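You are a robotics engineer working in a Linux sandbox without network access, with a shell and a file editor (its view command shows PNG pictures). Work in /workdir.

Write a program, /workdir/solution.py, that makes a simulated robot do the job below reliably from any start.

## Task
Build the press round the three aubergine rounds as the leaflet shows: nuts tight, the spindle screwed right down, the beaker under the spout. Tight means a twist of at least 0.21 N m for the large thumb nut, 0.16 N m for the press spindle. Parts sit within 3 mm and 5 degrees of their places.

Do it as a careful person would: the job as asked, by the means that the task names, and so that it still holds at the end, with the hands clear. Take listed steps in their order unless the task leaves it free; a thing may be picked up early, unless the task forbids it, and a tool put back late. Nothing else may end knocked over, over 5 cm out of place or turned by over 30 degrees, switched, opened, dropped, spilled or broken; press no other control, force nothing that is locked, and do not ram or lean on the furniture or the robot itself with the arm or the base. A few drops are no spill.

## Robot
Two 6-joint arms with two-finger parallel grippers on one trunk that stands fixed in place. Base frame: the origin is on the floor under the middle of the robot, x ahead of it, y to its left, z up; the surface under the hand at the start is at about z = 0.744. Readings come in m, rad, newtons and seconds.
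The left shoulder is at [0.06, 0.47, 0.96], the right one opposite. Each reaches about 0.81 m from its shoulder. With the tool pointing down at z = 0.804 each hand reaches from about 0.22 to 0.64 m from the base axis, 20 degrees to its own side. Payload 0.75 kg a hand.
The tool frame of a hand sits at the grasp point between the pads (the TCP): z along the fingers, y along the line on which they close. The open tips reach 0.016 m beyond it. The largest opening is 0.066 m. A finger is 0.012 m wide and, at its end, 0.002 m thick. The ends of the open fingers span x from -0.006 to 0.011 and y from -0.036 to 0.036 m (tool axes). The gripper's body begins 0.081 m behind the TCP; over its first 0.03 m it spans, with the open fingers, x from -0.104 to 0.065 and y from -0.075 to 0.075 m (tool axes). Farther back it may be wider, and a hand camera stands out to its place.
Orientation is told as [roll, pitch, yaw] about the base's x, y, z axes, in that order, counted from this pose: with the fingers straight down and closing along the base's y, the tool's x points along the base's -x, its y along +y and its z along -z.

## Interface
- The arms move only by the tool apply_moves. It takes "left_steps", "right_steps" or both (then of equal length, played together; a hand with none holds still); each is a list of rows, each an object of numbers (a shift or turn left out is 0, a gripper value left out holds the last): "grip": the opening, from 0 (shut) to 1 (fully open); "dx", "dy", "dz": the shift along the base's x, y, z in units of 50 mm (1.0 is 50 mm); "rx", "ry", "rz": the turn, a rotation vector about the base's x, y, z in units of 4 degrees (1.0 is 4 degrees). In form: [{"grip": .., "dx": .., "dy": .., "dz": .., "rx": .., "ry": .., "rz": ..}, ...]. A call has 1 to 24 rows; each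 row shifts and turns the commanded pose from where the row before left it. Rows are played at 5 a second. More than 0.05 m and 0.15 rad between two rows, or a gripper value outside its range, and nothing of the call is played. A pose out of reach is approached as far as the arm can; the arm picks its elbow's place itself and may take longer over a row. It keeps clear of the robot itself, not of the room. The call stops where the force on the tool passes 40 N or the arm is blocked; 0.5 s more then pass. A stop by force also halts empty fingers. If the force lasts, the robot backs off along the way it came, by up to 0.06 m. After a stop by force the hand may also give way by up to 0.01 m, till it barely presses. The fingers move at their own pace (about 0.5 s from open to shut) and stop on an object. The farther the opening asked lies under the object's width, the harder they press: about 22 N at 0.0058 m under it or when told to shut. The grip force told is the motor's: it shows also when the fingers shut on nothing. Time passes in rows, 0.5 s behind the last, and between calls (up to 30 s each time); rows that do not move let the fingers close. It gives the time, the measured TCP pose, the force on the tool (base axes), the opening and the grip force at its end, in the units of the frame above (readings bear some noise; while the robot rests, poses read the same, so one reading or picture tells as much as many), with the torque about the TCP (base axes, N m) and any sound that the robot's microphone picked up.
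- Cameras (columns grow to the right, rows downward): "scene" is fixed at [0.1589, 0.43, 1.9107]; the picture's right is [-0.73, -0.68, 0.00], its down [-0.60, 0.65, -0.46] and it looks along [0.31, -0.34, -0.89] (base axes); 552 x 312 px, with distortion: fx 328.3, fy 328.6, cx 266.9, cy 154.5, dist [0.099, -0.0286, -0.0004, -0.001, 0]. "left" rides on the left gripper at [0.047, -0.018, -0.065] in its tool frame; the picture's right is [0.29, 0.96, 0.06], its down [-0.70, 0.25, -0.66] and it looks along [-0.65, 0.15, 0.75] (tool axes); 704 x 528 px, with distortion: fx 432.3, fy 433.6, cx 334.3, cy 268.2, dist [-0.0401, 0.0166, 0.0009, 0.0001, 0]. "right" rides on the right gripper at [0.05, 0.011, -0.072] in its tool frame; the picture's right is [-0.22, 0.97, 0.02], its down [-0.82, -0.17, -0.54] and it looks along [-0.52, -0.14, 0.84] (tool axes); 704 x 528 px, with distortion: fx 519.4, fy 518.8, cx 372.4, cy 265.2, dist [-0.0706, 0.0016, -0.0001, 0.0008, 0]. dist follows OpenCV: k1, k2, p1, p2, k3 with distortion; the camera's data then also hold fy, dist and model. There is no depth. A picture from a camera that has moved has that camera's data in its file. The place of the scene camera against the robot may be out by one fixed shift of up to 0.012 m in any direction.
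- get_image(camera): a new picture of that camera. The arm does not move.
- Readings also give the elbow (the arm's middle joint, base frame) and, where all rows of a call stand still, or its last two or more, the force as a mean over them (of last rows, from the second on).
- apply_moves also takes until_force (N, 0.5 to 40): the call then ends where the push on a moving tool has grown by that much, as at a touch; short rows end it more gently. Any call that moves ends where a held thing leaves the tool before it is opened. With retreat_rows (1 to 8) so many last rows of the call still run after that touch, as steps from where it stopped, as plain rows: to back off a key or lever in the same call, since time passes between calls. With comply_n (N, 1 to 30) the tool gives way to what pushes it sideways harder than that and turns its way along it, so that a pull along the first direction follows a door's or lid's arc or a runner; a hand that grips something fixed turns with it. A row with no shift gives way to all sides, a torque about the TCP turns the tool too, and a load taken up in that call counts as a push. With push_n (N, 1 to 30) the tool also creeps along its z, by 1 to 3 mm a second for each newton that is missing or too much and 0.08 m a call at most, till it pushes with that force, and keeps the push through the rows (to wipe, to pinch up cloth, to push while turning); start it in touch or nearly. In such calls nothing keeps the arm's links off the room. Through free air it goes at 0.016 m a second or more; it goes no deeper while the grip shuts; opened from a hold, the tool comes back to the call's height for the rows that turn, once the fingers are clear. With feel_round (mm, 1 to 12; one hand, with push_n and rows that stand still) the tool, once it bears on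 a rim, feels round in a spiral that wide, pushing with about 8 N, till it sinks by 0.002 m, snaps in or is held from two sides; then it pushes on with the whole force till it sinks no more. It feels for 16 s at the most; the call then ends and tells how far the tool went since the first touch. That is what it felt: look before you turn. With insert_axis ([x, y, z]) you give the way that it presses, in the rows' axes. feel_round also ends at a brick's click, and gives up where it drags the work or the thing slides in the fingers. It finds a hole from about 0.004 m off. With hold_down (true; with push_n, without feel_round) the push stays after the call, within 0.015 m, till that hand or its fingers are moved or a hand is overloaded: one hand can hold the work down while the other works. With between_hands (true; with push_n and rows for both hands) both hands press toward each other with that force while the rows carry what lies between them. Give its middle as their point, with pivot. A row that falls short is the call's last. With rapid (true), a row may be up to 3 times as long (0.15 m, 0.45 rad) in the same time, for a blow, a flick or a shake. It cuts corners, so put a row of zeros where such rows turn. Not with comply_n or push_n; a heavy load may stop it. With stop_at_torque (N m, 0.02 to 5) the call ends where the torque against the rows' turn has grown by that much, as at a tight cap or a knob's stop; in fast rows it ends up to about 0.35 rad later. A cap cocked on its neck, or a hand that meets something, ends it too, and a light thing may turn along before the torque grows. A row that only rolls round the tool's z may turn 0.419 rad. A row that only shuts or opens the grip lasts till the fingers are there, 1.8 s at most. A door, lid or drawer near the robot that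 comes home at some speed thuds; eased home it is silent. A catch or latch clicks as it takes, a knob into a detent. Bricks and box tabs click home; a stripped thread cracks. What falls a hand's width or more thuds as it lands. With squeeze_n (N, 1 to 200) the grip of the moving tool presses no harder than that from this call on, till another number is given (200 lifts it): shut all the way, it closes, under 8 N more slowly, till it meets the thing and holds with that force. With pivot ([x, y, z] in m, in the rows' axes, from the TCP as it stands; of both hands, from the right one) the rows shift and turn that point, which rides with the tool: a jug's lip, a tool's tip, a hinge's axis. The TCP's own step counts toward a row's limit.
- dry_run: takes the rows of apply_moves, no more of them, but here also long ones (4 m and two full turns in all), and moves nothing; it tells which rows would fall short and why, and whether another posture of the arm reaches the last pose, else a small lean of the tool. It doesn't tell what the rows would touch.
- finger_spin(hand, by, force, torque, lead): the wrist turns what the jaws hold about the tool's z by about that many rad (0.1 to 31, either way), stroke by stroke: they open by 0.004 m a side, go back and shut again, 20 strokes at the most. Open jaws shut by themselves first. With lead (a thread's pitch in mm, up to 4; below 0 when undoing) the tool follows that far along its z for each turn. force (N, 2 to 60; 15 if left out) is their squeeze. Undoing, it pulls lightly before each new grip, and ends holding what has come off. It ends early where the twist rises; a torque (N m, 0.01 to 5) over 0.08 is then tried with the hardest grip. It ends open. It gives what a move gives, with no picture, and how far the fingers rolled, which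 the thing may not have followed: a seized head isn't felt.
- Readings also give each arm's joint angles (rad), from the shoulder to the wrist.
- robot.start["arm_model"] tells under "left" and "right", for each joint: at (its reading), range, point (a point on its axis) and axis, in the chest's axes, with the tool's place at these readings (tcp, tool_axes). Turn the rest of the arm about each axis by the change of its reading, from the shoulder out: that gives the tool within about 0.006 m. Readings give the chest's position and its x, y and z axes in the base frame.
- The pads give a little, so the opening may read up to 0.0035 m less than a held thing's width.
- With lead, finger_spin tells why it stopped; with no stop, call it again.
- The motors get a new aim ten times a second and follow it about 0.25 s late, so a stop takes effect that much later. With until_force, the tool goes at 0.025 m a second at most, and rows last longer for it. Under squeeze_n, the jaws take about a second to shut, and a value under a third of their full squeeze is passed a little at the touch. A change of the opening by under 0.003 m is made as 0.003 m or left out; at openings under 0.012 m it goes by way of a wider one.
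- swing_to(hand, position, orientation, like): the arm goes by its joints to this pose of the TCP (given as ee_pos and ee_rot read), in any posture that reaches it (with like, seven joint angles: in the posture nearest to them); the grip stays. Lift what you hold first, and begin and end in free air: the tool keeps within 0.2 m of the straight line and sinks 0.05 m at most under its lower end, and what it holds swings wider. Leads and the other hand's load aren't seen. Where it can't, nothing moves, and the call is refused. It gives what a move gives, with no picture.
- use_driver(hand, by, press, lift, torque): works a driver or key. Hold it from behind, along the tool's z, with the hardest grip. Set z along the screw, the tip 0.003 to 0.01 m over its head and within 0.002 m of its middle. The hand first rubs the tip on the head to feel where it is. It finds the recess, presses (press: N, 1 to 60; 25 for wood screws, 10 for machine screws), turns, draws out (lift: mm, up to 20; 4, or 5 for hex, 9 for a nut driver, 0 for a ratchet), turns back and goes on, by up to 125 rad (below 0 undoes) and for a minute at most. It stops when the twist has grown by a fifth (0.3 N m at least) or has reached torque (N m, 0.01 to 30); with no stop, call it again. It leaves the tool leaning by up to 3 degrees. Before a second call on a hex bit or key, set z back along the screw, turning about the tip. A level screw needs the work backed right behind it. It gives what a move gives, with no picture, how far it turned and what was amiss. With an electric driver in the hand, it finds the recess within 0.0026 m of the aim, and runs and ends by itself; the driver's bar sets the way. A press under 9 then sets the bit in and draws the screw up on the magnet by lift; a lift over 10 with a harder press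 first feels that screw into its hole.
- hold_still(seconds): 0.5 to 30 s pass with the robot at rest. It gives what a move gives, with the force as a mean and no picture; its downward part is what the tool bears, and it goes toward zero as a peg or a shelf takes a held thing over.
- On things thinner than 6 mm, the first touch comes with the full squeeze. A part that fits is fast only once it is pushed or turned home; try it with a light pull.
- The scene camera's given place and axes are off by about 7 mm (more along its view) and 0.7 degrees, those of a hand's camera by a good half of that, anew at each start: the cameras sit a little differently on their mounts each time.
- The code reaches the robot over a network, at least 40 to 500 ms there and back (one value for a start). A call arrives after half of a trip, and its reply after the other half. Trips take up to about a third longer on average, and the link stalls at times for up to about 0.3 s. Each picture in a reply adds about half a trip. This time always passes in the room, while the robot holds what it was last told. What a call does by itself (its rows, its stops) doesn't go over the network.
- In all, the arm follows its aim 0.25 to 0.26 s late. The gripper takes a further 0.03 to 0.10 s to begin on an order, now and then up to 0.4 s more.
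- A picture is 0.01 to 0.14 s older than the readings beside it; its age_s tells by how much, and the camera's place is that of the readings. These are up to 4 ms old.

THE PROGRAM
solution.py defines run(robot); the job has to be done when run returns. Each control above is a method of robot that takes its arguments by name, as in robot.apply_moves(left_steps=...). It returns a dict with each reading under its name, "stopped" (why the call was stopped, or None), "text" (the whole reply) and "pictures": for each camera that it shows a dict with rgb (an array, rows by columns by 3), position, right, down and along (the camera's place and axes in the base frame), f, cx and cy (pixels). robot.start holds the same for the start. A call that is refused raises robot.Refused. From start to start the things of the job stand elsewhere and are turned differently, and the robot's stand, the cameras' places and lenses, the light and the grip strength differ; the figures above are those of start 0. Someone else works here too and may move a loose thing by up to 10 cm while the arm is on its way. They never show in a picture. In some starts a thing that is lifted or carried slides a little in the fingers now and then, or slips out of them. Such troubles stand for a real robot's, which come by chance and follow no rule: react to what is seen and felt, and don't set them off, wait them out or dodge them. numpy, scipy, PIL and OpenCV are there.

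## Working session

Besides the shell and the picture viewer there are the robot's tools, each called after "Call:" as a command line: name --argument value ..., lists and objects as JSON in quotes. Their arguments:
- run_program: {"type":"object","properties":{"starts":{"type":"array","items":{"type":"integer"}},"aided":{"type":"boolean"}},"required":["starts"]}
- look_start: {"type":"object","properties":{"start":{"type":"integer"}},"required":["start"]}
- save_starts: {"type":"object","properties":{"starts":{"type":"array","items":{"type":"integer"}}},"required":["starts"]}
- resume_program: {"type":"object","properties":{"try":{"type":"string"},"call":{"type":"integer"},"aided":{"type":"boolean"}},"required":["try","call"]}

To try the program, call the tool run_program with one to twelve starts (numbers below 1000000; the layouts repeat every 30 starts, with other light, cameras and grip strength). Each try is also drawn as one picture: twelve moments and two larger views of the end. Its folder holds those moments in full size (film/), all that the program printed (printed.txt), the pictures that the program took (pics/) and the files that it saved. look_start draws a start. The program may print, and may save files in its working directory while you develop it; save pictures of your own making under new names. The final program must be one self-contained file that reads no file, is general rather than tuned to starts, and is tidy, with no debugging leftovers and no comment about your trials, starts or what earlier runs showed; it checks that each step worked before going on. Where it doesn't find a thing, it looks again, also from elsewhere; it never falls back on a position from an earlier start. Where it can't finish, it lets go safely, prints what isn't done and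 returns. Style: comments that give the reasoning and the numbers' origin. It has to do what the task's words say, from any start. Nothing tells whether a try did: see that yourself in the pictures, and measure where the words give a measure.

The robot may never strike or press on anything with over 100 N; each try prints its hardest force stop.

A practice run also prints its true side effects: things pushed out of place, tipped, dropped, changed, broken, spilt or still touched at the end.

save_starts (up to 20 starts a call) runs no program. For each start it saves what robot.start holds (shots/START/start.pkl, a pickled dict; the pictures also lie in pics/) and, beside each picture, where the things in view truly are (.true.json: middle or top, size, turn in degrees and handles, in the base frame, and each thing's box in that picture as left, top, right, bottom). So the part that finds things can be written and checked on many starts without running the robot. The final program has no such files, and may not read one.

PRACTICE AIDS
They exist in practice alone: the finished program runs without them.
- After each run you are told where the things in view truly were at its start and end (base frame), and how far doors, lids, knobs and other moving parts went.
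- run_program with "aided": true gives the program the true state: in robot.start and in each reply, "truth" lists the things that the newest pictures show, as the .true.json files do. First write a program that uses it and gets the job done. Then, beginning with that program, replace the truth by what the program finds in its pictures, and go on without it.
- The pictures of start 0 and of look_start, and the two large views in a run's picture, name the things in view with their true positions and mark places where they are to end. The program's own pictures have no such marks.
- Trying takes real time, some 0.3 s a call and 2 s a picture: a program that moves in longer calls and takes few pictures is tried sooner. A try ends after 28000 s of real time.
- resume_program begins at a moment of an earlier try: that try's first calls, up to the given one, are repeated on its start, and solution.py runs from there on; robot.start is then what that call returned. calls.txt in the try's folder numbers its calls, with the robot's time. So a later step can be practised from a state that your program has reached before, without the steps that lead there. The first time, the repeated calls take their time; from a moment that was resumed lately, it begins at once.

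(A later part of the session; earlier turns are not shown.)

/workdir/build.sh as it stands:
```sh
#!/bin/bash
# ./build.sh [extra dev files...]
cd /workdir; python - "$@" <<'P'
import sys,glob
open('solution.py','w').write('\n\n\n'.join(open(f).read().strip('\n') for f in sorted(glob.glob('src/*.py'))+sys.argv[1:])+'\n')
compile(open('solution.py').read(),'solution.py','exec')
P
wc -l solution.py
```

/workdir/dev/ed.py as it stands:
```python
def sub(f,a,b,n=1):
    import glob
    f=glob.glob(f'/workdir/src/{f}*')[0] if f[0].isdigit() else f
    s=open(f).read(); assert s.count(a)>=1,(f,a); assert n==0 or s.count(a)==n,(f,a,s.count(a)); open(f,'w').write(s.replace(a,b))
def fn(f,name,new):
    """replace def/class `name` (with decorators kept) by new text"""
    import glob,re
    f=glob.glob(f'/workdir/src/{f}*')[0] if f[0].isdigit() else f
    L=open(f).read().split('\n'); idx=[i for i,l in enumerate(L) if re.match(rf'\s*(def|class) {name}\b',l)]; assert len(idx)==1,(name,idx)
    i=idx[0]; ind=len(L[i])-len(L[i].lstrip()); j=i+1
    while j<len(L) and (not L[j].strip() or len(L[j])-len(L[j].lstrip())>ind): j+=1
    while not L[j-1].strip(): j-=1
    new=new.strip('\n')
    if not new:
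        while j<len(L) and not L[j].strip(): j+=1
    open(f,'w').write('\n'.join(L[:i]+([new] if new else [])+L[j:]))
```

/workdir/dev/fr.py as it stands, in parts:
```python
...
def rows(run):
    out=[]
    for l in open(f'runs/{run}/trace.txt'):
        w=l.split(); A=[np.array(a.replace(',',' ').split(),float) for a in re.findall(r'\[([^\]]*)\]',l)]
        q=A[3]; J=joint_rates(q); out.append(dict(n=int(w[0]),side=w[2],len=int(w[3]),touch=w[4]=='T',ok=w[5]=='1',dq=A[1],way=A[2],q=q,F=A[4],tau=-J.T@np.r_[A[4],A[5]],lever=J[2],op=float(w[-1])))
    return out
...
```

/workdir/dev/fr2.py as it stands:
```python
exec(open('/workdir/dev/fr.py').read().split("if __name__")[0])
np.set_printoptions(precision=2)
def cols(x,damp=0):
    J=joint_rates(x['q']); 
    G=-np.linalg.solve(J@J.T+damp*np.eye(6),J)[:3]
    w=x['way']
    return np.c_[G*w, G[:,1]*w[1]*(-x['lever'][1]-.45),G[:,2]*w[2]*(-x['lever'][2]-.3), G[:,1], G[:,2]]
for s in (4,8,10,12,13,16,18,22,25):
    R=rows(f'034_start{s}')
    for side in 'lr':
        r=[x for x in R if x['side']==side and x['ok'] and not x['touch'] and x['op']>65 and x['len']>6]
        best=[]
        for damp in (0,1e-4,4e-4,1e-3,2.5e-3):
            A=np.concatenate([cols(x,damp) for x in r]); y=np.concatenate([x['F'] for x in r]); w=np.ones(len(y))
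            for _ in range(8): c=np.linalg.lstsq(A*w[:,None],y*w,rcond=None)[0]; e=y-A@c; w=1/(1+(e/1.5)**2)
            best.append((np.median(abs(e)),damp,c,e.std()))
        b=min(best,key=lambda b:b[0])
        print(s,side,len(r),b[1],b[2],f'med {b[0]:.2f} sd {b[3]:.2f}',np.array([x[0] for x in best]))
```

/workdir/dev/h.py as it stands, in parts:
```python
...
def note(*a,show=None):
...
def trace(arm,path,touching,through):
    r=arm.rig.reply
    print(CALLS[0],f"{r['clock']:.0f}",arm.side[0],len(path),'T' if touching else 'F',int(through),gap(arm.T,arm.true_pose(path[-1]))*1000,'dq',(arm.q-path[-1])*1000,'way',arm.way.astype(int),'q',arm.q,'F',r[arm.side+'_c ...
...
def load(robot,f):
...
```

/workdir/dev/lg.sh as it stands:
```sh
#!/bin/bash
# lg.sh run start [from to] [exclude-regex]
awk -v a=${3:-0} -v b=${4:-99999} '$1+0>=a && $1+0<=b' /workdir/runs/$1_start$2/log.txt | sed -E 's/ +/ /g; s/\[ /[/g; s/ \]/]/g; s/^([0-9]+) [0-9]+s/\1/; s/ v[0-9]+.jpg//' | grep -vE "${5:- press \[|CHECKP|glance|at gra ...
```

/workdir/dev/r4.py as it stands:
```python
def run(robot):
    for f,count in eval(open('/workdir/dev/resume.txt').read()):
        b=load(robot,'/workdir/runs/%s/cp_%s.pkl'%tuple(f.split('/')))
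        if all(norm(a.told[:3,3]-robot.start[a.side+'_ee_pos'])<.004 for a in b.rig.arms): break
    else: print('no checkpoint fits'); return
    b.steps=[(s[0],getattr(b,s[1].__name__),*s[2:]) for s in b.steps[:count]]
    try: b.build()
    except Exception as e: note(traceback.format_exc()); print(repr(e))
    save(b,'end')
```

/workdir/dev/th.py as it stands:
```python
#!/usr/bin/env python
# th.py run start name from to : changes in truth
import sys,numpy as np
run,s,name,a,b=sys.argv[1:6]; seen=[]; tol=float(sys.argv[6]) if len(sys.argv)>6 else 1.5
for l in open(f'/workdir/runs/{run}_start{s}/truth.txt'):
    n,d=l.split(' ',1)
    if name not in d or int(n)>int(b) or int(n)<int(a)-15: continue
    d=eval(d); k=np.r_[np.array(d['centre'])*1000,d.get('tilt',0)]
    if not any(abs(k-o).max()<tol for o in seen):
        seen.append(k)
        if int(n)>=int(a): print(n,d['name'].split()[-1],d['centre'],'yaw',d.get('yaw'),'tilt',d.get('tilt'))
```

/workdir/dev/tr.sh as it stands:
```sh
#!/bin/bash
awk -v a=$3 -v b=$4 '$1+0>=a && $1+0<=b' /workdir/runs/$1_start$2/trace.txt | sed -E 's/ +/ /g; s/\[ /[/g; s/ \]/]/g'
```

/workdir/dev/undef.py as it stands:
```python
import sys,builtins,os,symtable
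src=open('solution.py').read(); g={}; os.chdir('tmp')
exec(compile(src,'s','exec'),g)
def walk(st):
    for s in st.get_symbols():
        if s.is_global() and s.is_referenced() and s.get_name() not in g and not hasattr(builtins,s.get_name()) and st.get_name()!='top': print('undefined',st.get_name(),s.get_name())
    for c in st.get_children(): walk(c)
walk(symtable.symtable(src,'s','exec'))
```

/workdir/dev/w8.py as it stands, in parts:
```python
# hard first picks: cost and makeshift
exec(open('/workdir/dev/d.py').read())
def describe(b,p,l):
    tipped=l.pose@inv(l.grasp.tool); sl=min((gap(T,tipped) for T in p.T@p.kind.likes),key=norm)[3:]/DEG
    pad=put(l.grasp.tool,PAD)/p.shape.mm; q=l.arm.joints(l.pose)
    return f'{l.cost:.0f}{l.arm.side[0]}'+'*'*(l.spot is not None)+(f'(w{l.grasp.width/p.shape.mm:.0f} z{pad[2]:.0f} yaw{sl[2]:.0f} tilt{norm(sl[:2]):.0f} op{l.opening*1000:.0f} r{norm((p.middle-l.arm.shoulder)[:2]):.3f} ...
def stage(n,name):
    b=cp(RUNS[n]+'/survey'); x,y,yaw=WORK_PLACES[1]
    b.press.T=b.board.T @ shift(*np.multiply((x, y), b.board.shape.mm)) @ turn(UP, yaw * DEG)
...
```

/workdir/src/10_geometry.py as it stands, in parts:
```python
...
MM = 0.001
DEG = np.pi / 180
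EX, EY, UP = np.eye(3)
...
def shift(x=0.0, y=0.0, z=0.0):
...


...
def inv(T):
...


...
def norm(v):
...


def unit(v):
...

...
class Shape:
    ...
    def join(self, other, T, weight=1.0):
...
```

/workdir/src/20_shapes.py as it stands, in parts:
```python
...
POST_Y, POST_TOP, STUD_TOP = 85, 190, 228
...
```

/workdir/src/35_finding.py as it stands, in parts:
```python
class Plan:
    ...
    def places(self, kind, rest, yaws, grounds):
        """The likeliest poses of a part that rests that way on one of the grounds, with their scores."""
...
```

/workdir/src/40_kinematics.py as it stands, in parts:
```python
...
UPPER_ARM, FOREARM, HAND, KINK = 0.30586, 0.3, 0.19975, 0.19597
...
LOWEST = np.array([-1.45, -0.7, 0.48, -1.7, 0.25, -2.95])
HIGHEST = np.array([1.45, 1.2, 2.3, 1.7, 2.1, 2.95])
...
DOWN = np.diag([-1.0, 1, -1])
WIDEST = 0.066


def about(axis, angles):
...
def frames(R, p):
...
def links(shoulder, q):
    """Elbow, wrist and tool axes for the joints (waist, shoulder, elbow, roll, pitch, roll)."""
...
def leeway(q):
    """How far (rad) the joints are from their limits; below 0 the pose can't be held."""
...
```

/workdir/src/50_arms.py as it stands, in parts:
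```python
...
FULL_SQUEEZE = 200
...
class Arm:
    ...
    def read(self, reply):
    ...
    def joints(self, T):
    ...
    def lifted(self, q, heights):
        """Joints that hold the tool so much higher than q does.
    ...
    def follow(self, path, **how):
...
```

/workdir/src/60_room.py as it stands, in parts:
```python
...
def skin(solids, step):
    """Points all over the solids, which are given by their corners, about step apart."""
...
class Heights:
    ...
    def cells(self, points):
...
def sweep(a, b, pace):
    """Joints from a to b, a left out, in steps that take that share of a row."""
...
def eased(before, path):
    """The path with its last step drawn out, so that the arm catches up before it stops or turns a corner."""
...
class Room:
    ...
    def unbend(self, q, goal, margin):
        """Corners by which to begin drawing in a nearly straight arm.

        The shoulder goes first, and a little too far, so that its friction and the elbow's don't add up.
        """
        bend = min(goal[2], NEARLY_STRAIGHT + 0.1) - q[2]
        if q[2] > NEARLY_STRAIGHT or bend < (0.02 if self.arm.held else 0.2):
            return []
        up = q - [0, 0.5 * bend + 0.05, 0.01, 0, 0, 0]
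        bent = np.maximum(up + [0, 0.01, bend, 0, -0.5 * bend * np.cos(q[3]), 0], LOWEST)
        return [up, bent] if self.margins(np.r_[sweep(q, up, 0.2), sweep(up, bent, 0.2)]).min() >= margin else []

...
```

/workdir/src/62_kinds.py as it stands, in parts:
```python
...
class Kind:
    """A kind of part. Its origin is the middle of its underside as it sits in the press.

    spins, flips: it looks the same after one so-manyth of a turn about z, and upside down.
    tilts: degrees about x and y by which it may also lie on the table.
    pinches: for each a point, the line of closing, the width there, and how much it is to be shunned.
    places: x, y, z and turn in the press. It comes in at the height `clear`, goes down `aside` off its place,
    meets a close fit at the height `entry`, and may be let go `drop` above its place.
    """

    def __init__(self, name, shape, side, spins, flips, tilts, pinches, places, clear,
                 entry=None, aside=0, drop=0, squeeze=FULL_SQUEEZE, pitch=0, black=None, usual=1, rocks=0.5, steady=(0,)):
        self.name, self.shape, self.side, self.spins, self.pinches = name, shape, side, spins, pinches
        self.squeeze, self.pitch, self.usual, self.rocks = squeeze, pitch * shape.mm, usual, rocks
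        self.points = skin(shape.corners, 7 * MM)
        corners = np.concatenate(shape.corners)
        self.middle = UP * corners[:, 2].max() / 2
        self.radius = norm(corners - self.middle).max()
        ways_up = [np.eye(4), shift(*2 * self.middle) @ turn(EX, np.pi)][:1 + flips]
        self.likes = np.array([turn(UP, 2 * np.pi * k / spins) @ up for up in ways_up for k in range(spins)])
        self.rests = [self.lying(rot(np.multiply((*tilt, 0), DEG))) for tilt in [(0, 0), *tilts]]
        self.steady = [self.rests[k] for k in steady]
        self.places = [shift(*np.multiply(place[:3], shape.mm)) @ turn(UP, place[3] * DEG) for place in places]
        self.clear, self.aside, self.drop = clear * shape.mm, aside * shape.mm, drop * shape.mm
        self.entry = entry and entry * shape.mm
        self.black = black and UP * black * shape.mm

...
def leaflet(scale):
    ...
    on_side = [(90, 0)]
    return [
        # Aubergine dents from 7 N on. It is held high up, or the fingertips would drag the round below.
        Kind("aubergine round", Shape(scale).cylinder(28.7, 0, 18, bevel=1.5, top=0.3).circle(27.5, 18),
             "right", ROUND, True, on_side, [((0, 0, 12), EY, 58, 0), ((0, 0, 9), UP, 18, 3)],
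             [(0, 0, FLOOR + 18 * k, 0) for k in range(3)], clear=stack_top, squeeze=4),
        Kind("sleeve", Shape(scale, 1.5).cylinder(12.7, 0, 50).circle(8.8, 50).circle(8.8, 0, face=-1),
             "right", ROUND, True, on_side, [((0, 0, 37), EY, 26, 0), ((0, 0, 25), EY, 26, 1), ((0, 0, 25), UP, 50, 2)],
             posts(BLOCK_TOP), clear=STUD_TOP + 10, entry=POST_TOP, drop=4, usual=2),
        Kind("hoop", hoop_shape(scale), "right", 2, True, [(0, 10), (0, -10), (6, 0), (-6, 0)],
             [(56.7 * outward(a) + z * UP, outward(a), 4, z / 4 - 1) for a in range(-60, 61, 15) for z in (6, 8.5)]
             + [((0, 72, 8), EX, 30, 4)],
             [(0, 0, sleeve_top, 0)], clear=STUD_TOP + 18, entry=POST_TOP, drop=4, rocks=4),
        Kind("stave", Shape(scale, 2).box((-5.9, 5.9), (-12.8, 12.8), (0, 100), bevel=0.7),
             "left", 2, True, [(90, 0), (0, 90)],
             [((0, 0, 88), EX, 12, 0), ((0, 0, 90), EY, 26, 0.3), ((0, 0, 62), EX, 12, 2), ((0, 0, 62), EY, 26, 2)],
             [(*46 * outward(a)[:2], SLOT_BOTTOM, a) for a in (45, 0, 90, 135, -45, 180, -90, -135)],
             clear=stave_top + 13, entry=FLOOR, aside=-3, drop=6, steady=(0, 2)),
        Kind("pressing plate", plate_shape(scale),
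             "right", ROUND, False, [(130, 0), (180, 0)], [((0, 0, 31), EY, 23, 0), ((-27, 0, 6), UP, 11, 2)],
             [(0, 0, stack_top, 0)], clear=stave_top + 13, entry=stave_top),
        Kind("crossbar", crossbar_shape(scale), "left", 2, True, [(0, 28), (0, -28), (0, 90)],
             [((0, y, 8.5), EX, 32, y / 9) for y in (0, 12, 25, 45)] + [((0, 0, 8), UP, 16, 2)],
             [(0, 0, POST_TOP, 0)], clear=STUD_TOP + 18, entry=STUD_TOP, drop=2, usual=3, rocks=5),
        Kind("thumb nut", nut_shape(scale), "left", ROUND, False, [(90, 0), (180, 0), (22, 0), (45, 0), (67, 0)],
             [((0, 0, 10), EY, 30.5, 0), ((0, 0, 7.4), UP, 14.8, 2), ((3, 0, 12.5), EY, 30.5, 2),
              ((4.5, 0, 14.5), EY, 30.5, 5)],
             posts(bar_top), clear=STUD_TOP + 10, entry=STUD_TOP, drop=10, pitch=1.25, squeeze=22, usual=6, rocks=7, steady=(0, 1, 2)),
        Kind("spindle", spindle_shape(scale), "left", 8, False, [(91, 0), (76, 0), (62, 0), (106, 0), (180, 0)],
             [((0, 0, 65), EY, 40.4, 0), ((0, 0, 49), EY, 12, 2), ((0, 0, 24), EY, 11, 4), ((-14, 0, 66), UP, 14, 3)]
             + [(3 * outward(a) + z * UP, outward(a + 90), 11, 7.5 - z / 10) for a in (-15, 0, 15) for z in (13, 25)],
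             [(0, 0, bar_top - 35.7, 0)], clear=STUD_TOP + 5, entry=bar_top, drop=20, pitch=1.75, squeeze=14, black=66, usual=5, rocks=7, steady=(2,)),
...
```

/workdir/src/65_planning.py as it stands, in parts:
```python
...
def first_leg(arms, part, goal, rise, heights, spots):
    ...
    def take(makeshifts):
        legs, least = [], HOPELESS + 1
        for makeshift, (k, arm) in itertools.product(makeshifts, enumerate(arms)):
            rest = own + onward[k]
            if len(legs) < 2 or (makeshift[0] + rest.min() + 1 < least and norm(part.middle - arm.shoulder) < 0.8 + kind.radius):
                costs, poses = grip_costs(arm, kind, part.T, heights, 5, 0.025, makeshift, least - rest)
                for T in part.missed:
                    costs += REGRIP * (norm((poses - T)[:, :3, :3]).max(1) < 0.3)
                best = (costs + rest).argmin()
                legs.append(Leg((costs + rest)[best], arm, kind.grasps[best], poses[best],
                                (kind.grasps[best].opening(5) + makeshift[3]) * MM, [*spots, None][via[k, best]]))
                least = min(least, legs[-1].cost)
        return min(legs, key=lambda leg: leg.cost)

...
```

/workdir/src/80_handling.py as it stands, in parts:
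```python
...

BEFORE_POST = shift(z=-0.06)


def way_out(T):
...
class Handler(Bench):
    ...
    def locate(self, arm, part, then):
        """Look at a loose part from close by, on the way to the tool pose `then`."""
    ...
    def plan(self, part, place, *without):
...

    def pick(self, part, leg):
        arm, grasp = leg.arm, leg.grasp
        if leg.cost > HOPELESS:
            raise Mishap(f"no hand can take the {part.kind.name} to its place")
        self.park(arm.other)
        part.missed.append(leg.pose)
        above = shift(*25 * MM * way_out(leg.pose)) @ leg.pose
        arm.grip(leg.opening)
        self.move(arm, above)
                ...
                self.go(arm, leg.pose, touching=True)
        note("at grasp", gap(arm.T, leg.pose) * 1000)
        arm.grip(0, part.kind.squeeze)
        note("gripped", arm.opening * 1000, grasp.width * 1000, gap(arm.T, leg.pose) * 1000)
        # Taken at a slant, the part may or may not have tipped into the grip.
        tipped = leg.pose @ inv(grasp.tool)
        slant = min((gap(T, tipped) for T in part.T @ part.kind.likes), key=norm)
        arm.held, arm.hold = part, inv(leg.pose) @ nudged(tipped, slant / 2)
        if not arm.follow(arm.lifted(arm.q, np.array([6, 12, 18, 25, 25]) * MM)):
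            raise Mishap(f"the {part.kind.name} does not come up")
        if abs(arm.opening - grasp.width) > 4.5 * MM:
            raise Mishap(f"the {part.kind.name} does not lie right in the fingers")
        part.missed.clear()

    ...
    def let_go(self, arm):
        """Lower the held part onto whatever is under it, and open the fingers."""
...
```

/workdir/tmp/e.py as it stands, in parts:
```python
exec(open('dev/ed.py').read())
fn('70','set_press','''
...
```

```bash
cd /workdir; python3 dev/th.py 037 22 hoop 334 358; dev/tr.sh 037 22 336 345; sed -n '336,342p' runs/037_start22/calls.txt | cut -c1-250; ls runs/037_start22 runs/037_start22/film
```

```text
338 hoop [0.696, -0.13, 0.781] yaw 77.0 tilt 1
339 hoop [0.69, -0.132, 0.781] yaw 78.0 tilt 3
340 hoop [0.688, -0.134, 0.777] yaw 78.0 tilt 4
341 hoop [0.702, -0.127, 0.813] yaw 78.0 tilt 1
342 hoop [0.709, -0.124, 0.834] yaw 78.0 tilt 3
343 hoop [0.715, -0.121, 0.857] yaw 79.0 tilt 5
344 hoop [0.727, -0.118, 0.937] yaw 79.0 tilt 10
345 hoop [0.729, -0.117, 0.947] yaw 79.0 tilt 12
346 hoop [0.687, -0.136, 0.81] yaw 79.0 tilt 6
347 hoop [0.684, -0.136, 0.792] yaw 79.0 tilt 6
348 hoop [0.698, -0.13, 0.83] yaw 79.0 tilt 3
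349 hoop [0.668, -0.141, 0.765] yaw 79.0 tilt 1
350 hoop [0.691, -0.132, 0.796] yaw 79.0 tilt 4
351 hoop [0.696, -0.131, 0.809] yaw 79.0 tilt 5
352 hoop [0.694, -0.131, 0.807] yaw 79.0 tilt 5
353 hoop [0.697, -0.13, 0.812] yaw 80.0 tilt 6
354 hoop [0.694, -0.132, 0.805] yaw 80.0 tilt 5
357 hoop [0.67, -0.141, 0.772] yaw 81.0 tilt 4
336 776 r 5 T 1 [0.04 0.16 0.33 -3.33 -3.6 0.92] dq [1.25 -1.56 3.1 -6.91 -3.16 3.32] way [1 1 -1 -1 -1 1] q [0.42 1.19 0.66 -0.09 0.67 0.22] F [-26.6, -12.7, 4.7] [0.03, 0.19, -0.04] 14.0
338 779 r 5 F 1 [-0.34 -0.57 -6.81 -4.48 4.1 2.19] dq [-0.4 12.8 -4.74 -0.89 -2.72 -2.6] way [0 -1 -1 1 1 -1] q [0.42 1.17 0.64 -0.07 0.71 0.21] F [14.7, 6.6, -10.9] [-0.08, -0.33, -0.02] 3.9
339 781 r 5 F 1 [-5.03 -1.75 -24.16 -19.15 33.58 6.76] dq [0.6 36.58 -6.67 2.59 7.79 -9.69] way [0 -1 -1 1 1 -1] q [0.42 1.17 0.61 -0.06 0.77 0.19] F [14.4, 6.6, -17.6] [-0.08, -0.29, 0.0] 3.9
340 782 r 3 F 0 [2.51 0.52 -6.12 -2.13 -4.32 1.14] dq [-0.1 25.51 -29.21 -3.45 0.6 -0.66] way [0 -1 1 0 0 0] q [0.42 1.16 0.63 -0.07 0.77 0.19] F [-15.9, -7.1, -0.3] [-0.23, 0.14, -0.03] 3.9
341 783 r 6 F 0 [6.47 3.03 -0.91 2.25 -9.32 3.02] dq [-0.04 51.22 -95.53 4.97 34.26 -10.15] way [0 -1 -1 0 0 0] q [0.42 1.16 0.53 -0.06 0.81 0.18] F [0.4, -0.1, 0.1] [0.01, -0.14, -0.04] 3.9
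342 785 r 6 F 0 [1.2 0.44 -16.84 -9.7 16.44 2.15] dq [-0.03 56.34 -64.14 3.13 26.31 -7.49] way [0 -1 -1 0 0 0] q [0.42 1.17 0.47 -0.06 0.83 0.17] F [5.0, 1.8, -0.5] [-0.05, 0.05, -0.02] 3.9
343 787 r 6 F 0 [2.24 1.03 -14.81 -6.77 11.22 4.19] dq [-0.48 63.72 -83.44 6.29 31.94 -11.53] way [0 -1 -1 0 0 0] q [0.42 1.18 0.38 -0.05 0.87 0.16] F [-1.4, -0.1, -0.7] [0.09, -0.21, -0.02] 3.9
344 789 r 6 F 1 [5.21 -0.31 47.49 23.78 -62.64 -4.83] dq [-2.23 28.3 -183.72 1.35 88.28 -10.01] way [0 -1 -1 0 0 0] q [0.41 1.16 0.2 -0.05 0.95 0.15] F [-1.4, -0.3, -6.5] [-0.05, -0.29, 0.05] 3.9
336 776.5 s apply_moves
337 777.5 s apply_moves
338 779.0 s apply_moves
339 780.6 s apply_moves
340 781.5 s apply_moves
341 783.2 s apply_moves
342 785.0 s apply_moves
runs/037_start22:
calls.txt
film
film.png
log.txt
pics
printed.txt
solution.py
trace.txt
truth.txt
v0332.jpg

runs/037_start22/film:
00_746s.png
01_746s.png
02_787s.png
03_787s.png
04_787s.png
05_787s.png
06_828s.png
07_828s.png
08_828s.png
09_828s.png
10_836s.png
11_836s.png
```

View /workdir/runs/037_start22/film.png

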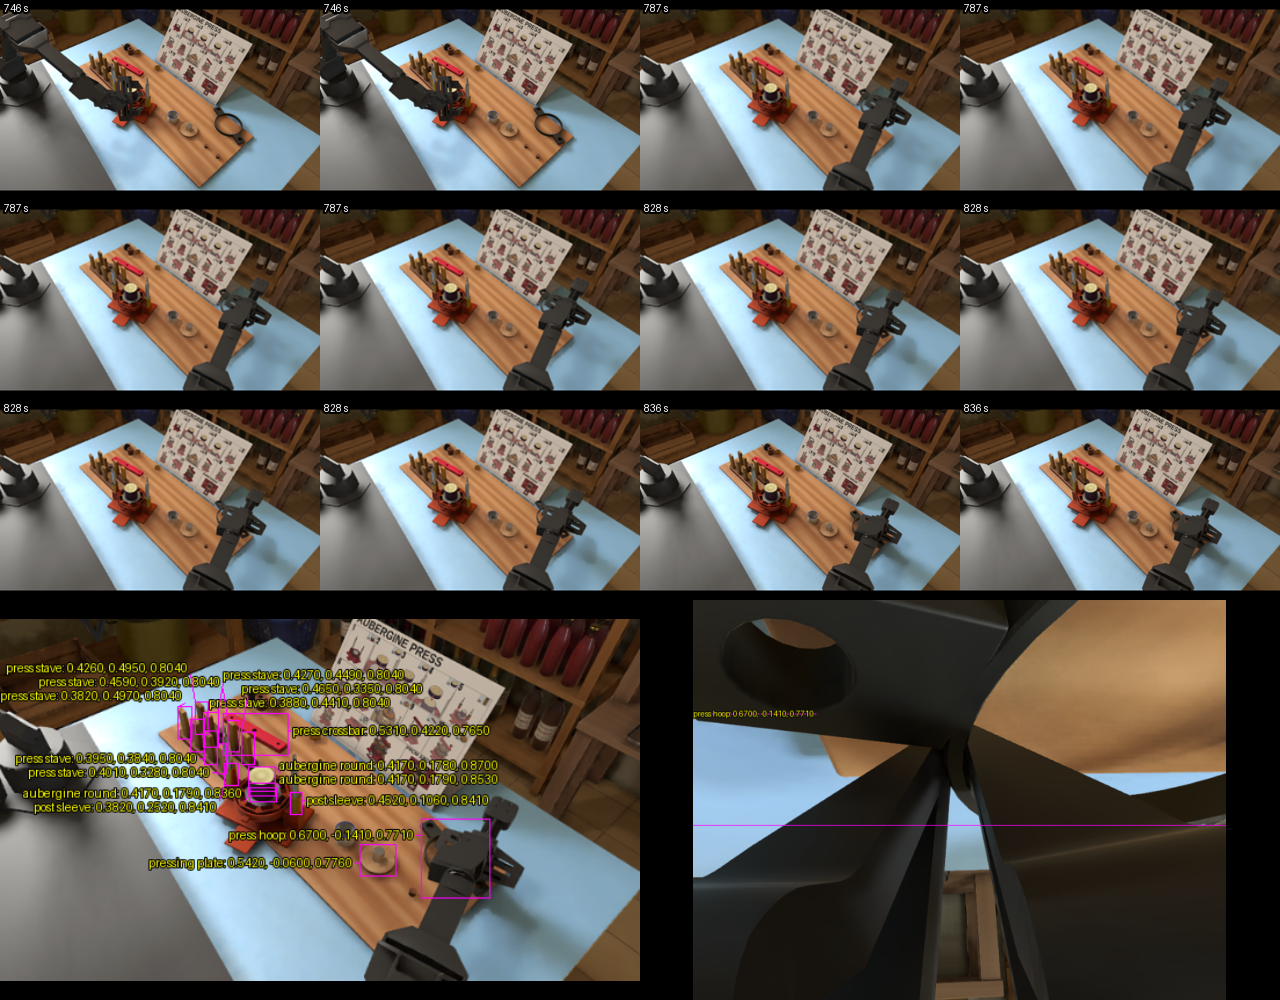

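```bash
cd /workdir && cat > dev/fr4.py <<'E'
exec(open('/workdir/dev/fr.py').read().split("if __name__")[0])
np.set_printoptions(precision=2)
def G(q):
    q=np.r_[0,q[1:]]; e,w,R=links(0,q); z=R[:,2]; f=unit(w-e)
    return 9.81*(.79*.68*e+.322*(e+.106*f)+.415*(e+.251*f)+.115*(w+.047*z)+.6*(w+.115*z))[0], (w+HAND*z)[0]
out=[]; light=[]
for d in sorted(glob.glob('runs/03[0-9]_start*')):
    if not os.path.exists(d+'/trace.txt'): continue
    R=rows(d[5:]); kind=None
    for l in open(d+'/log.txt'):
        w=l.split()
        if w[2:3]==['plan']: kind=w[3]
        if w[2:3]==['gripped']:
            n=int(w[0]); r=[x for x in R if x['n']>n][:2]
            if len(r)<2: continue
            s=float(w[4])/{'hoop':4,'crossbar':32}.get(kind,1)
            (out if kind in('hoop','crossbar') else light).append((kind,*G(r[0]['q']),s,d[5:],r[0]['side'],r[0]['ok'],r[1]['ok'],r[0]['dq'][1],r[0]['q'][1:3],r[0]['F']))
for k in ('hoop','crossbar'):
    for o in sorted([o for o in out if o[0]==k],key=lambda o:-o[1])[:14 if k=='hoop' else 7]: print(o[0],'G%.2f lever%.3f s%.2f'%o[1:4],*o[4:])
for o in sorted(light,key=lambda o:-o[1])[:8]+sorted([o for o in light if o[0]=='sleeve'],key=lambda o:-o[1])[:4]: print(o[0],'G%.2f lever%.3f'%o[1:3],*o[4:])
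E
python3 dev/fr4.py
```

```text
hoop G9.64 lever0.709 s0.95 035_start22 r True False 34.06 [1.2  0.65] [  0.4  -0.3 -12.2]
hoop G9.63 lever0.707 s0.95 037_start22 r True True 12.8 [1.17 0.64] [ 14.7   6.6 -10.9]
hoop G9.63 lever0.706 s0.95 035_start22 r True False 11.81 [1.17 0.64] [  5.8   1.7 -10.7]
hoop G9.60 lever0.704 s0.95 034_start22 r True False 24.88 [1.16 0.67] [ 27.5  11.4 -12.9]
hoop G9.54 lever0.698 s0.95 030_start22 r True True 7.12 [1.13 0.7 ] [ 25.4  11.8 -11.4]
hoop G9.53 lever0.694 s0.95 031_start22 r True False 8.46 [1.14 0.71] [ 13.    6.6 -10.8]
hoop G9.51 lever0.701 s0.95 035_start22 r True False 9.8 [1.13 0.77] [  0.1   0.  -10.7]
hoop G9.50 lever0.707 s1.00 034_start16 r False False 34.0 [1.16 0.81] [-12.9  -7.5   1.7]
hoop G9.43 lever0.704 s0.97 030_start5 r True True 16.38 [1.11 0.86] [ 21.1  13.7 -12.8]
hoop G9.43 lever0.702 s0.97 031_start5 r True True 17.19 [1.11 0.86] [ 22.9  13.8 -12.5]
hoop G9.41 lever0.701 s0.97 034_start25 r True False 10.7 [1.06 0.84] [ 29.3   3.7 -10.8]
hoop G9.35 lever0.672 s0.96 031_start1 r True True 6.48 [1.08 0.8 ] [ 21.2   5.  -10. ]
hoop G9.35 lever0.670 s0.96 030_start1 r True True 5.78 [1.09 0.8 ] [ 29.2   7.2 -11.8]
hoop G9.19 lever0.633 s0.94 034_start18 r True True 21.65 [1.05 0.79] [ 22.2  12.3 -10.2]
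crossbar G9.26 lever0.596 s0.97 034_start10 l True False 18.91 [1.17 0.56] [ 32.5  -6.3 -10.9]
crossbar G9.10 lever0.570 s0.94 031_start0 l True True 9.22 [1.11 0.63] [17.3 -6.3 -9.6]
crossbar G9.05 lever0.577 s0.93 033_start4 l True True 15.55 [1.14 0.78] [ 16.5  -2.7 -13. ]
crossbar G8.94 lever0.575 s0.93 033_start7 l True True 17.46 [1.03 0.82] [  0.   -0.6 -11.3]
crossbar G8.88 lever0.591 s0.95 033_start11 l True True 20.01 [0.98 0.91] [  4.2  -1.1 -12. ]
crossbar G8.85 lever0.587 s0.95 034_start8 l True True 17.1 [1.   0.96] [ 24.5  -4.2 -12. ]
crossbar G8.78 lever0.578 s0.98 034_start12 l True True 18.23 [0.98 0.98] [  1.1   0.  -12.3]
thumb G9.56 lever0.709 033_start26 l True True -4.31 [1.14 0.74] [27.  -7.4 -9.3]
thumb G9.56 lever0.719 033_start11 l True True 7.85 [1.14 0.79] [ 23.6  -8.3 -10.7]
thumb G9.49 lever0.706 033_start11 l True True -6.68 [1.07 0.76] [ 28.8 -11.7  -7.5]
thumb G9.49 lever0.692 033_start17 l True True -1.65 [1.11 0.73] [26.6 -4.6 -7.5]
spindle G9.48 lever0.685 034_start12 l True True 1.89 [1.15 0.73] [26.  -0.5 -9.6]
spindle G9.48 lever0.675 034_start13 l True True 5.73 [1.15 0.68] [21.5 -6.6 -9.3]
thumb G9.48 lever0.710 034_start8 l True True -12.46 [1.11 0.83] [ 23.6 -10.1  -8.9]
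spindle G9.47 lever0.715 033_start26 l True True 5.62 [1.1  0.86] [ 28.3  -0.4 -10.5]
sleeve G9.01 lever0.638 034_start22 r True True 8.76 [0.95 0.92] [-2.6 -0.3 -8.5]
sleeve G8.99 lever0.638 030_start22 r True True -0.99 [0.94 0.93] [ 2.8  1.5 -7.5]
sleeve G8.98 lever0.636 031_start22 r True True 2.68 [0.94 0.94] [-2.   0.  -9.2]
sleeve G8.78 lever0.560 030_start22 r True True 17.97 [1.01 0.93] [24.8  3.4 -9. ]
```

```bash
cd /workdir && cat > dev/r5.py <<'E'
def run(robot):
    b=load(robot,'/workdir/runs/034_start22/cp_19.pkl'); kind=b.kinds[2]; part=[p for p in b.parts if p.kind is kind][0]
    leg=b.plan(part,kind.places[0]); b.locate(leg.arm,part,leg.pose); leg=b.plan(part,kind.places[0]); b.pick(part,leg); arm=leg.arm
    def say(t,ok=None): note('X',t,ok,np.round(arm.q[[1,2,4]]*1000),'aim-q',np.round((arm.aim-arm.q)[[1,2,4]]*1000),b.rig.reply['right_contact_force'],round((arm.T-leg.pose)[2,3]*1000))
    say('lifted'); q0=arm.joints(leg.pose)
    def back():
        ok=arm.follow(eased(arm.q,sweep(arm.q,q0,.3)),touching=True); say('back',ok)
        ok=arm.follow([q0+[0,.02,0,0,0,0]]*2,touching=True); say('down',ok)
    def up(hs,name): ok=arm.follow(arm.lifted(arm.q,np.array(hs)*MM),touching=True); say(name,ok)
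    try:
        back(); up([6,15,30,45,60,75,90,105,120,135,150,150],'fast150'); up([6,12,18,25,25],'more')
        back(); up(list(range(5,101,5))+[100],'slow100'); up([6,12,18,25,25],'more')
        back(); up([6,15,30,45,60,60],'fast60'); up([5,10,15,15],'more')
        back(); up([6,12,18,25,25],'25'); up([5,10,15,15],'more')
        a=arm.q; ok=arm.follow(eased(a,sweep(a,a+[0,0,-.14,0,.14,0],.3)),touching=True); say('elbow',ok)
        a=arm.q; ok=arm.follow(eased(a,sweep(a,a+[0,0,0,0,.3,0],.3)),touching=True); say('wrist',ok); up([5,10,15,15],'more')
    except Exception as e: note(traceback.format_exc())
E
./build.sh dev/h.py dev/r5.py
```

```text
2441 solution.py
```

Call:
resume_program --try "034_start22" --call 325 --aided true

```text
start 22: the program ran to its end; ended at 807 s after 33 calls; force stops 7, the hardest at 40 N; side effects: ap base was pushed out of place; ap hoop is still touched; picture: runs/038_start22/film.png
truly, at the start (base frame, m): aubergine round middle [0.424, -0.011, 0.766], turned 153.0 degrees; aubergine round middle [0.453, -0.091, 0.766], turned -83.0 degrees; aubergine round middle [0.463, -0.176, 0.766], turned -83.0 degrees; post sleeve middle [0.597, -0.274, 0.757], turned 9.0 degrees; post sleeve middle [0.664, -0.26, 0.769], turned 176.0 degrees; press hoop middle [0.696, -0.13, 0.764], turned 76.0 degrees; press stave middle [0.402, 0.328, 0.804], turned 97.0 degrees; press stave middle [0.396, 0.384, 0.804], turned 97.0 degrees; press stave middle [0.389, 0.441, 0.804], turned 97.0 degrees; press stave middle [0.382, 0.497, 0.804], turned -83.0 degrees; press stave middle [0.466, 0.335, 0.804], turned 97.0 degrees; press stave middle [0.46, 0.392, 0.804], turned 97.0 degrees; press stave middle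 [0.428, 0.449, 0.804], turned 93.0 degrees; press stave middle [0.427, 0.495, 0.804], turned 97.0 degrees; pressing plate middle [0.543, -0.06, 0.776], turned 167.0 degrees; press crossbar middle [0.532, 0.422, 0.765], turned -73.0 degrees
truly, at the end (base frame, m): aubergine round middle [0.417, 0.179, 0.836], turned -1.0 degrees; aubergine round middle [0.417, 0.179, 0.853], turned 2.0 degrees; aubergine round middle [0.417, 0.178, 0.87], turned 2.0 degrees; post sleeve middle [0.452, 0.106, 0.841], turned 94.0 degrees; post sleeve middle [0.382, 0.252, 0.841], turned 64.0 degrees; press hoop middle [0.634, -0.167, 0.777], turned 76.0 degrees; press stave middle [0.401, 0.328, 0.804], turned 97.0 degrees; press stave middle [0.395, 0.384, 0.804], turned 97.0 degrees; press stave middle [0.388, 0.441, 0.804], turned 97.0 degrees; press stave middle [0.382, 0.497, 0.804], turned -83.0 degrees; press stave middle [0.465, 0.335, 0.804], turned 97.0 degrees; press stave middle [0.459, 0.392, 0.804], turned 97.0 degrees; press stave middle [0.427, 0.449, 0.804], turned 93.0 degrees; press stave middle [0.427, 0.495, 0.804], turned 97.0 degrees; pressing plate middle [0.542, -0.06, 0.776], turned 167.0 degrees; press crossbar middle [0.531, 0.422, 0.765], turned -73.0 degrees
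```

```bash
cd /workdir; dev/lg.sh 038 22 330
```

```text
332 followed hoop [0.49 0.45 0.42] [-1.02 -0.79 0.79 -1.94 -5.49 -4.6]
334 plan hoop right 14.539 3.803 [0.53 0.3 -0.79] [0.59 0.16 -0.79] True 
337 gripped 3.900 3.803 [0.19 0.19 -0.5 1.82 4.76 -1.25] 
338 X lifted None [1171. 631. 732.] aim-q [-70. -12. -4.] [-3.7 -2.1 -11.] 15 
339 X back True [1186. 659. 676.] aim-q [-7. 4. -14.] [-2.4 -0.7 5.8] -1 
340 X down True [1188. 659. 671.] aim-q [12. 4. -9.] [-15.2 -5.4 13.2] -1 
341 STOP stopped in row 6 (right hand): the force on the tool passed its limit at 40 N (the readings are from after the stop); the
341 X fast150 False [1190. 622. 730.] aim-q [0. 0. 0.] [2.3 0.9 -0.1] 5 
342 STOP stopped in row 6 (right hand): the force on the tool passed its limit at 40 N (the readings are from after the stop); the
342 X more False [1195. 552. 786.] aim-q [0. 0. 0.] [-9.1 -4.9 -1.9] 23 
343 STOP stopped in row 3 (right hand): the force on the tool passed its limit at 40 N (the readings are from after the stop); the
343 X back False [1193. 596. 739.] aim-q [0. 0. 0.] [-25. -11.1 -0.1] 13 
344 X down True [1188. 666. 650.] aim-q [12. -2. 13.] [8. 3.7 1.] -1 
345 STOP stopped in row 9 (right hand): the force on the tool passed its limit at 40 N (the readings are from after the stop); the
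345 X slow100 False [1188. 608. 716.] aim-q [0. 0. 0.] [-14. -5.7 -0.1] 14 
346 X more True [1192. 539. 781.] aim-q [-110. 36. -15.] [18.6 8. -18.9] 32 
347 STOP stopped in row 2 (right hand): the force on the tool passed its limit at 40 N (the readings are from after the stop); the
347 X back False [1192. 545. 772.] aim-q [0. 0. 0.] [-11.7 -4.9 -1.2] 31 
348 X down True [1186. 656. 667.] aim-q [13. 8. -4.] [5.3 0.8 1.3] 2 
349 STOP stopped in row 7 (right hand): the force on the tool passed its limit at 40 N (the readings are from after the stop); the
349 X fast60 False [1189. 587. 763.] aim-q [0. 0. 0.] [12.3 5.3 -2.1] 17 
350 X more True [1194. 464. 845.] aim-q [-94. 89. -48.] [-2.2 -0.8 -10.7] 54 
351 STOP stopped in row 6 (right hand): the force on the tool passed its limit at 40 N (the readings are from after the stop); the
351 X back False [1183. 584. 724.] aim-q [0. 0. 0.] [-26.4 -12.4 -1.] 27 
352 X down True [1175. 685. 646.] aim-q [24. -22. 16.] [8.4 3.5 1.8] 0 
353 X 25 True [1179. 624. 712.] aim-q [-111. 30. -17.] [28.9 14. -22.6] 15 
354 X more True [1182. 568. 750.] aim-q [-93. 23. -5.] [13.8 5.8 -17.7] 31 
355 X elbow True [1213. 319. 933.] aim-q [-69. 93. -44.] [-10.3 -3.9 -5.2] 91 
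356 X wrist True [1212. 241. 1267.] aim-q [-36. 70. -32.] [-9.6 -3. -3.1] 88 
357 SHORT ['right hand out of reach, approached as far as the arm canrow 2 (row 2: the arm is stretched; short by 0.023 m and 0.03
358 X more False [1192. 471. 1284.] aim-q [-28. 9. 2.] [13.1 5.3 1.] 17 
```

```bash
cd /workdir && grep -n "def board_shape" -A22 src/20_shapes.py; grep -n "def hoop_shape" -A18 src/20_shapes.py; cat > dev/fr5.py <<'E'
exec(open('/workdir/dev/fr2.py').read().split("for s in")[0])
from collections import defaultdict
for s in (8,10,12,13,18):
    run=f'034_start{s}'; R=rows(run); spans=[]
    for l in open(f'runs/{run}/log.txt'):
        w=l.split()
        if w[2:3]==['plan']: kind=w[3]; side='l' if 'left' in w else 'r'
        if w[2:3]==['gripped']: spans.append((kind,side,int(w[0])))
    C={}
    for side in 'lr':
        r=[x for x in R if x['side']==side and x['ok'] and not x['touch'] and x['op']>65 and x['len']>6]
        A=np.concatenate([cols(x,.0025) for x in r]); y=np.concatenate([x['F'] for x in r]); w=np.ones(len(y))
        for _ in range(8): c=np.linalg.lstsq(A*w[:,None],y*w,rcond=None)[0]; e=y-A@c; w=1/(1+(e/1.5)**2)
        C[side]=c
    W=defaultdict(list)
    for kind,side,n in spans:
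        for x in [x for x in R if x['side']==side and n<x['n']<n+12 and x['ok'] and not x['touch']][:4]:
            W[kind,int(x['way'][1])].append((cols(x,.0025)@C[side]-x['F'])[2])
    print(s,' '.join(f'{k[0][:5]}{k[1]:+d}:{np.median(v):.1f}' for k,v in sorted(W.items()) if k[0] in('hoop','crossbar','sleeve','spindle') and k[1]))
E
python3 dev/fr5.py
```

```text
36:def board_shape(scale):
37-    """The board with its racks, pegs and stand, and the leaflet behind it. The origin is the press's place."""
38-    shape = Shape(scale, 5).box((-139.3, 199.7), (-439.2, 439.2), (-BOARD, 0), bevel=1.5, foot=0.3)
39-    for x in (-91.6, -23.5):
40-        for side in (1, -1):
41-            shape.box((x + side * 7.2, x + side * 14.7), (158.8, 380.1), (0, 16))
42-        shape.block((x - 7, x + 7), (146.6, 165), (0, 16)).block((x - 7, x + 7), (374, 392.3), (0, 16))
43-    for y in (-344.4, -404.4):
44-        shape.cylinder(7.1, 0, 13.6, (5.2, y))
45-    shape.tube(6.7, 16.7, 0, 38.6, (140.7, 344.6), 12)
46-    low, high = ([(*p, z) for p in rectangle(x, (-218, 218))] for x, z in (((215, 400), -BOARD), ((325, 400), 305)))
47-    return shape.loft(low, high, top=0, foot=0, sides=0)
48-
49-
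50-def hoop_shape(scale):
51-    shape = Shape(scale).tube(54.7, 58.7, 0.2, 13.8)
52-    for side in (1, -1):
53-        shape.box((-14.9, 14.9), (side * 56, side * 99.8), (0.2, 13.8))
54-        shape.circle(8.7, 13.8, (0, side * POST_Y)).circle(8.7, 0.2, (0, side * POST_Y), -1)
55-    return shape
56-
57-
58-def plate_shape(scale):
50:def hoop_shape(scale):
51-    shape = Shape(scale).tube(54.7, 58.7, 0.2, 13.8)
52-    for side in (1, -1):
53-        shape.box((-14.9, 14.9), (side * 56, side * 99.8), (0.2, 13.8))
54-        shape.circle(8.7, 13.8, (0, side * POST_Y)).circle(8.7, 0.2, (0, side * POST_Y), -1)
55-    return shape
56-
57-
58-def plate_shape(scale):
59-    shape = Shape(scale, 2).cylinder(36.8, 0, 11.8, bevel=0.7, foot=0).circle(36.8, 1.5, face=-1, wall=1)
60-    return shape.cylinder(11.4, 11.8, 40.4, bevel=0.7, foot=0.5)
61-
62-
63-def crossbar_shape(scale):
64-    shape = Shape(scale).box((-15.9, 15.9), (-103, 103), (0.1, 15.9))
65-    for (z, face), (y, r) in itertools.product(((15.9, 1), (0.1, -1)), ((0, 6.6), (POST_Y, 4.5), (-POST_Y, 4.5))):
66-        shape.circle(r, z, (0, y), face)
67-    return shape
68-
8 cross-1:3.0 cross+1:0.9 hoop-1:2.4 hoop+1:2.6 sleev-1:2.5 sleev+1:1.2 spind-1:-2.6 spind+1:-1.3
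10 cross-1:4.9 hoop-1:2.3 sleev-1:2.5 sleev+1:0.9
12 cross-1:4.8 cross+1:4.2 hoop-1:1.6 hoop+1:1.8 sleev-1:2.3 sleev+1:1.1 spind-1:2.3 spind+1:0.9
13 cross-1:4.7 cross+1:5.5 hoop-1:3.1 hoop+1:2.7 sleev-1:3.1 sleev+1:1.5 spind-1:2.4 spind+1:0.4
18 cross-1:4.2 cross+1:3.1 hoop-1:4.4 hoop+1:1.8 sleev-1:1.6 sleev+1:0.5 spind-1:0.5 spind+1:-0.1
```

```bash
cd /workdir && python3 - <<'E'
exec(open('dev/ed.py').read())
open('src/40_kinematics.py','a').write('''


def shoulder_load(q, weight):
    """The torque (N m) on the shoulder from the arm's own weight, lumped at three points, and from a load."""
    elbow, wrist, axes = links(0, q)
    return norm((8 * elbow + 7.9 * wrist + (3.65 + weight) * (wrist + HAND * axes[..., 2]))[..., :2])
''')
sub('62','''    meets a close fit at the height `entry`, and may be let go `drop` above its place.
''','''    meets a close fit at the height `entry`, and may be let go `drop` above its place.
    squeeze, weight: in N. pitch: of its thread. black: the height of a black knob on it.
    usual: so many of its ways to lie are looked for first; it rocks by so many degrees in them, and can be set
    down in those that are steady.
''')
sub('62','squeeze=FULL_SQUEEZE, pitch=0, black=None, usual=1, rocks=0.5, steady=(0,)):','squeeze=FULL_SQUEEZE, weight=0,\n                 pitch=0, black=None, usual=1, rocks=0.5, steady=(0,)):')
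sub('62','        self.points = skin(shape.corners, 7 * MM)\n','        self.weight = weight * (shape.mm / MM) ** 3\n        self.points = skin(shape.corners, 7 * MM)\n')
sub('62','entry=POST_TOP, drop=4, usual=2)','entry=POST_TOP, drop=4, weight=1, usual=2)')
sub('62','entry=POST_TOP, drop=4, rocks=4)','entry=POST_TOP, drop=4, weight=1.6, rocks=4)')
sub('62','entry=STUD_TOP, drop=2, usual=3','entry=STUD_TOP, drop=2, weight=2.7, usual=3')
sub('80','''BEFORE_POST = shift(z=-0.06)
''','''BEFORE_POST = shift(z=-0.06)
LIFTABLE = 10.15        # N m; the shoulder stalls at about 10.45
''')
sub('80','''    def pick(self, part, leg):''','''    def way_nearer(self, arm):
        """The freest way to slide the gripped part nearer, till the shoulder is strong enough to lift it."""
        T, heights, options = arm.T, self.heights(arm.held), [(np.inf, [])]
        for toward in arm.q[0] + np.arange(-60, 61, 15) * DEG:
            steps = np.outer(np.arange(0.003, 0.1, 0.003), -about(2, toward)[:, 0]) - MM * UP
            path = arm.joints(frames(T[:3, :3], T[:3, 3] + steps))
            path = path[:(shoulder_load(path, arm.held.kind.weight) > LIFTABLE).sum() + 1]
            if leeway(path).min() > -0.02:
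                clouds = arm.clouds(path)
                buried = clouds[..., 2] + 3 * MM < heights.map[heights.cells(clouds)]
                options.append((buried.sum() + len(path), list(path)))
        note("nearer", [(cost, len(path)) for cost, path in options])
        return min(options, key=lambda option: option[0])[1]

    def pick(self, part, leg):''')
sub('80','''        if not arm.follow(arm.lifted(arm.q, np.array([6, 12, 18, 25, 25]) * MM)):
            raise''','''        if shoulder_load(arm.q, part.kind.weight) > LIFTABLE + 0.1:
            arm.follow([arm.q, *self.way_nearer(arm)], touching=True)
        if not arm.follow(arm.lifted(arm.q, np.array([6, 12, 18, 25, 25]) * MM)):
            self.let_go(arm)
            raise''')
E
python3 - <<'E'
import re
f='/workdir/src/40_kinematics.py'; s=open(f).read(); open(f,'w').write(re.sub(r'\n{4,}','\n\n\n',s))
E
cat > dev/w9.py <<'E'
__name__='x'
exec(open('/workdir/dev/w8.py').read())
def note(*a,**k): print('   ',[(int(c),n) for c,n in a[1][1:]])
for n in map(int,sys.argv[1:]):
    for name in ('hoop','crossbar'):
        b,kind=stage(n,name); p=[p for p in b.parts if p.kind is kind][0]
        if min(norm((p.middle-a.shoulder)[:2]) for a in b.rig.arms)<{'hoop':.6,'crossbar':.53}[name]: continue
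        l=b.plan(p,kind.places[0]); a=l.arm; a.q=a.joints(l.pose); a.held=p; a.hold=inv(l.pose)@p.T; a.opening=l.grasp.width
        t=shoulder_load(a.q,kind.weight)
        if t>10.15: print(n,name,describe(b,p,l),round(t,2),a.q[1:3],flush=True)
        if t>10.25: b.way_nearer(a)
E
export OMP_NUM_THREADS=1 OPENBLAS_NUM_THREADS=1
(timeout 570 python3 dev/w9.py $(seq 0 14) > tmp/w8a.txt 2>&1 &  timeout 570 python3 dev/w9.py $(seq 15 29) > tmp/w8b.txt 2>&1; wait); cat tmp/w8a.txt tmp/w8b.txt
```

```text
0 crossbar 3l 10.43 [1.1485 0.6301]
    [(12, 12), (8, 8), (7, 7), (6, 6), (6, 6), (6, 6), (6, 6), (8, 8), (11, 11)]
2 hoop 7r 10.18 [1.0529 0.9863]
4 crossbar 13l(w32 z9 yaw-4 tilt0 op40 r0.604) 10.46 [1.1865 0.7223]
    [(12, 12), (9, 9), (8, 8), (7, 7), (7, 7), (7, 7), (8, 8), (11, 11), (17, 17)]
5 hoop 6r 10.55 [1.1545 0.8244]
    [(17, 17), (12, 12), (10, 10), (9, 9), (9, 9), (9, 9), (10, 10), (13, 13), (20, 20)]
8 crossbar 2l 10.26 [1.0191 0.9997]
    [(4, 4), (3, 3), (3, 3), (3, 3), (3, 3), (3, 3), (3, 3), (4, 4), (5, 5)]
10 crossbar 6l 10.75 [1.1586 0.6626]
    [(23, 23), (16, 16), (13, 13), (12, 12), (12, 12), (12, 12), (14, 14), (18, 18), (28, 28)]
11 hoop 7r 10.59 [1.1923 0.6433]
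    [(818, 21), (321, 14), (131, 11), (62, 10), (27, 9), (27, 10), (27, 11), (27, 13), (35, 19)]
12 crossbar 1l 10.5 [1.0556 0.8493]
    [(14, 14), (10, 10), (8, 8), (7, 7), (9, 7), (9, 7), (10, 8), (14, 10), (32, 15)]
14 hoop 12r*(w4 z8 yaw0 tilt0 op14 r0.707) 10.31 [1.1083 0.8197]
    [(7, 7), (5, 5), (4, 4), (4, 4), (4, 4), (4, 4), (4, 4), (5, 5), (8, 8)]
14 crossbar 1l 10.31 [1.0076 0.9031]
    [(6, 6), (5, 5), (4, 4), (4, 4), (3, 3), (4, 4), (4, 4), (5, 5), (7, 7)]
16 hoop 9r 10.61 [1.1978 0.7354]
    [(24, 24), (15, 15), (12, 12), (11, 11), (10, 10), (10, 10), (11, 11), (14, 14), (20, 20)]
16 crossbar 1l 10.49 [1.0442 0.8382]
    [(13, 13), (9, 9), (8, 8), (7, 7), (7, 7), (7, 7), (8, 8), (9, 9), (14, 14)]
18 hoop 11r*(w4 z8 yaw-0 tilt0 op14 r0.677) 10.21 [1.0626 0.8573]
20 hoop 13r*(w4 z8 yaw-0 tilt0 op14 r0.714) 10.24 [1.0753 0.9676]
22 hoop 14r*(w4 z8 yaw0 tilt0 op14 r0.724) 10.56 [1.1722 0.687 ]
    [(20, 20), (13, 13), (11, 11), (9, 9), (9, 9), (9, 9), (10, 10), (12, 12), (18, 18)]
24 crossbar 2l 10.34 [1.0494 0.8826]
    [(9, 9), (6, 6), (5, 5), (4, 4), (4, 4), (4, 4), (5, 5), (5, 5), (7, 7)]
25 hoop 7r 10.26 [1.0385 1.0132]
    [(5, 5), (4, 4), (3, 3), (3, 3), (3, 3), (3, 3), (3, 3), (4, 4), (5, 5)]
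27 crossbar 1l 10.27 [0.9902 0.9796]
    [(5, 5), (4, 4), (3, 3), (3, 3), (3, 3), (3, 3), (3, 3), (4, 4), (6, 6)]
28 hoop 8r 10.36 [1.1045 0.828 ]
    [(10, 10), (7, 7), (5, 5), (5, 5), (5, 5), (5, 5), (5, 5), (7, 7), (9, 9)]
29 hoop 10r 10.22 [1.1753 0.8052]
```

```bash
cd /workdir && python3 - <<'E'
exec(open('dev/ed.py').read())
sub('80','LIFTABLE = 10.15        # N m; the shoulder stalls at about 10.45\n','')
sub('40','WIDEST = 0.066\n','WIDEST = 0.066\nLIFTABLE = 10.15        # N m; the shoulder stalls at about 10.45\n')
sub('65','''                for T in part.missed:''','''                costs += 5 * np.maximum(shoulder_load(arm.joints(poses), kind.weight) - LIFTABLE, 0)
                for T in part.missed:''')
sub('60','''        up = q - [0, 0.5 * bend + 0.05, 0.01, 0, 0, 0]
        bent = np.maximum(up + [0, 0.01, bend, 0, -0.5 * bend * np.cos(q[3]), 0], LOWEST)
''','''        up = np.minimum(q + [0, -0.5 * bend - 0.05, -0.01, 0, 0.5 * bend * np.cos(q[3]), 0], HIGHEST)
        bent = np.maximum(up + [0, 0.01, bend, 0, -bend * np.cos(q[3]), 0], LOWEST)
''')
E
./build.sh dev/h.py dev/r4.py; python3 dev/undef.py
```

```text
2463 solution.py
```

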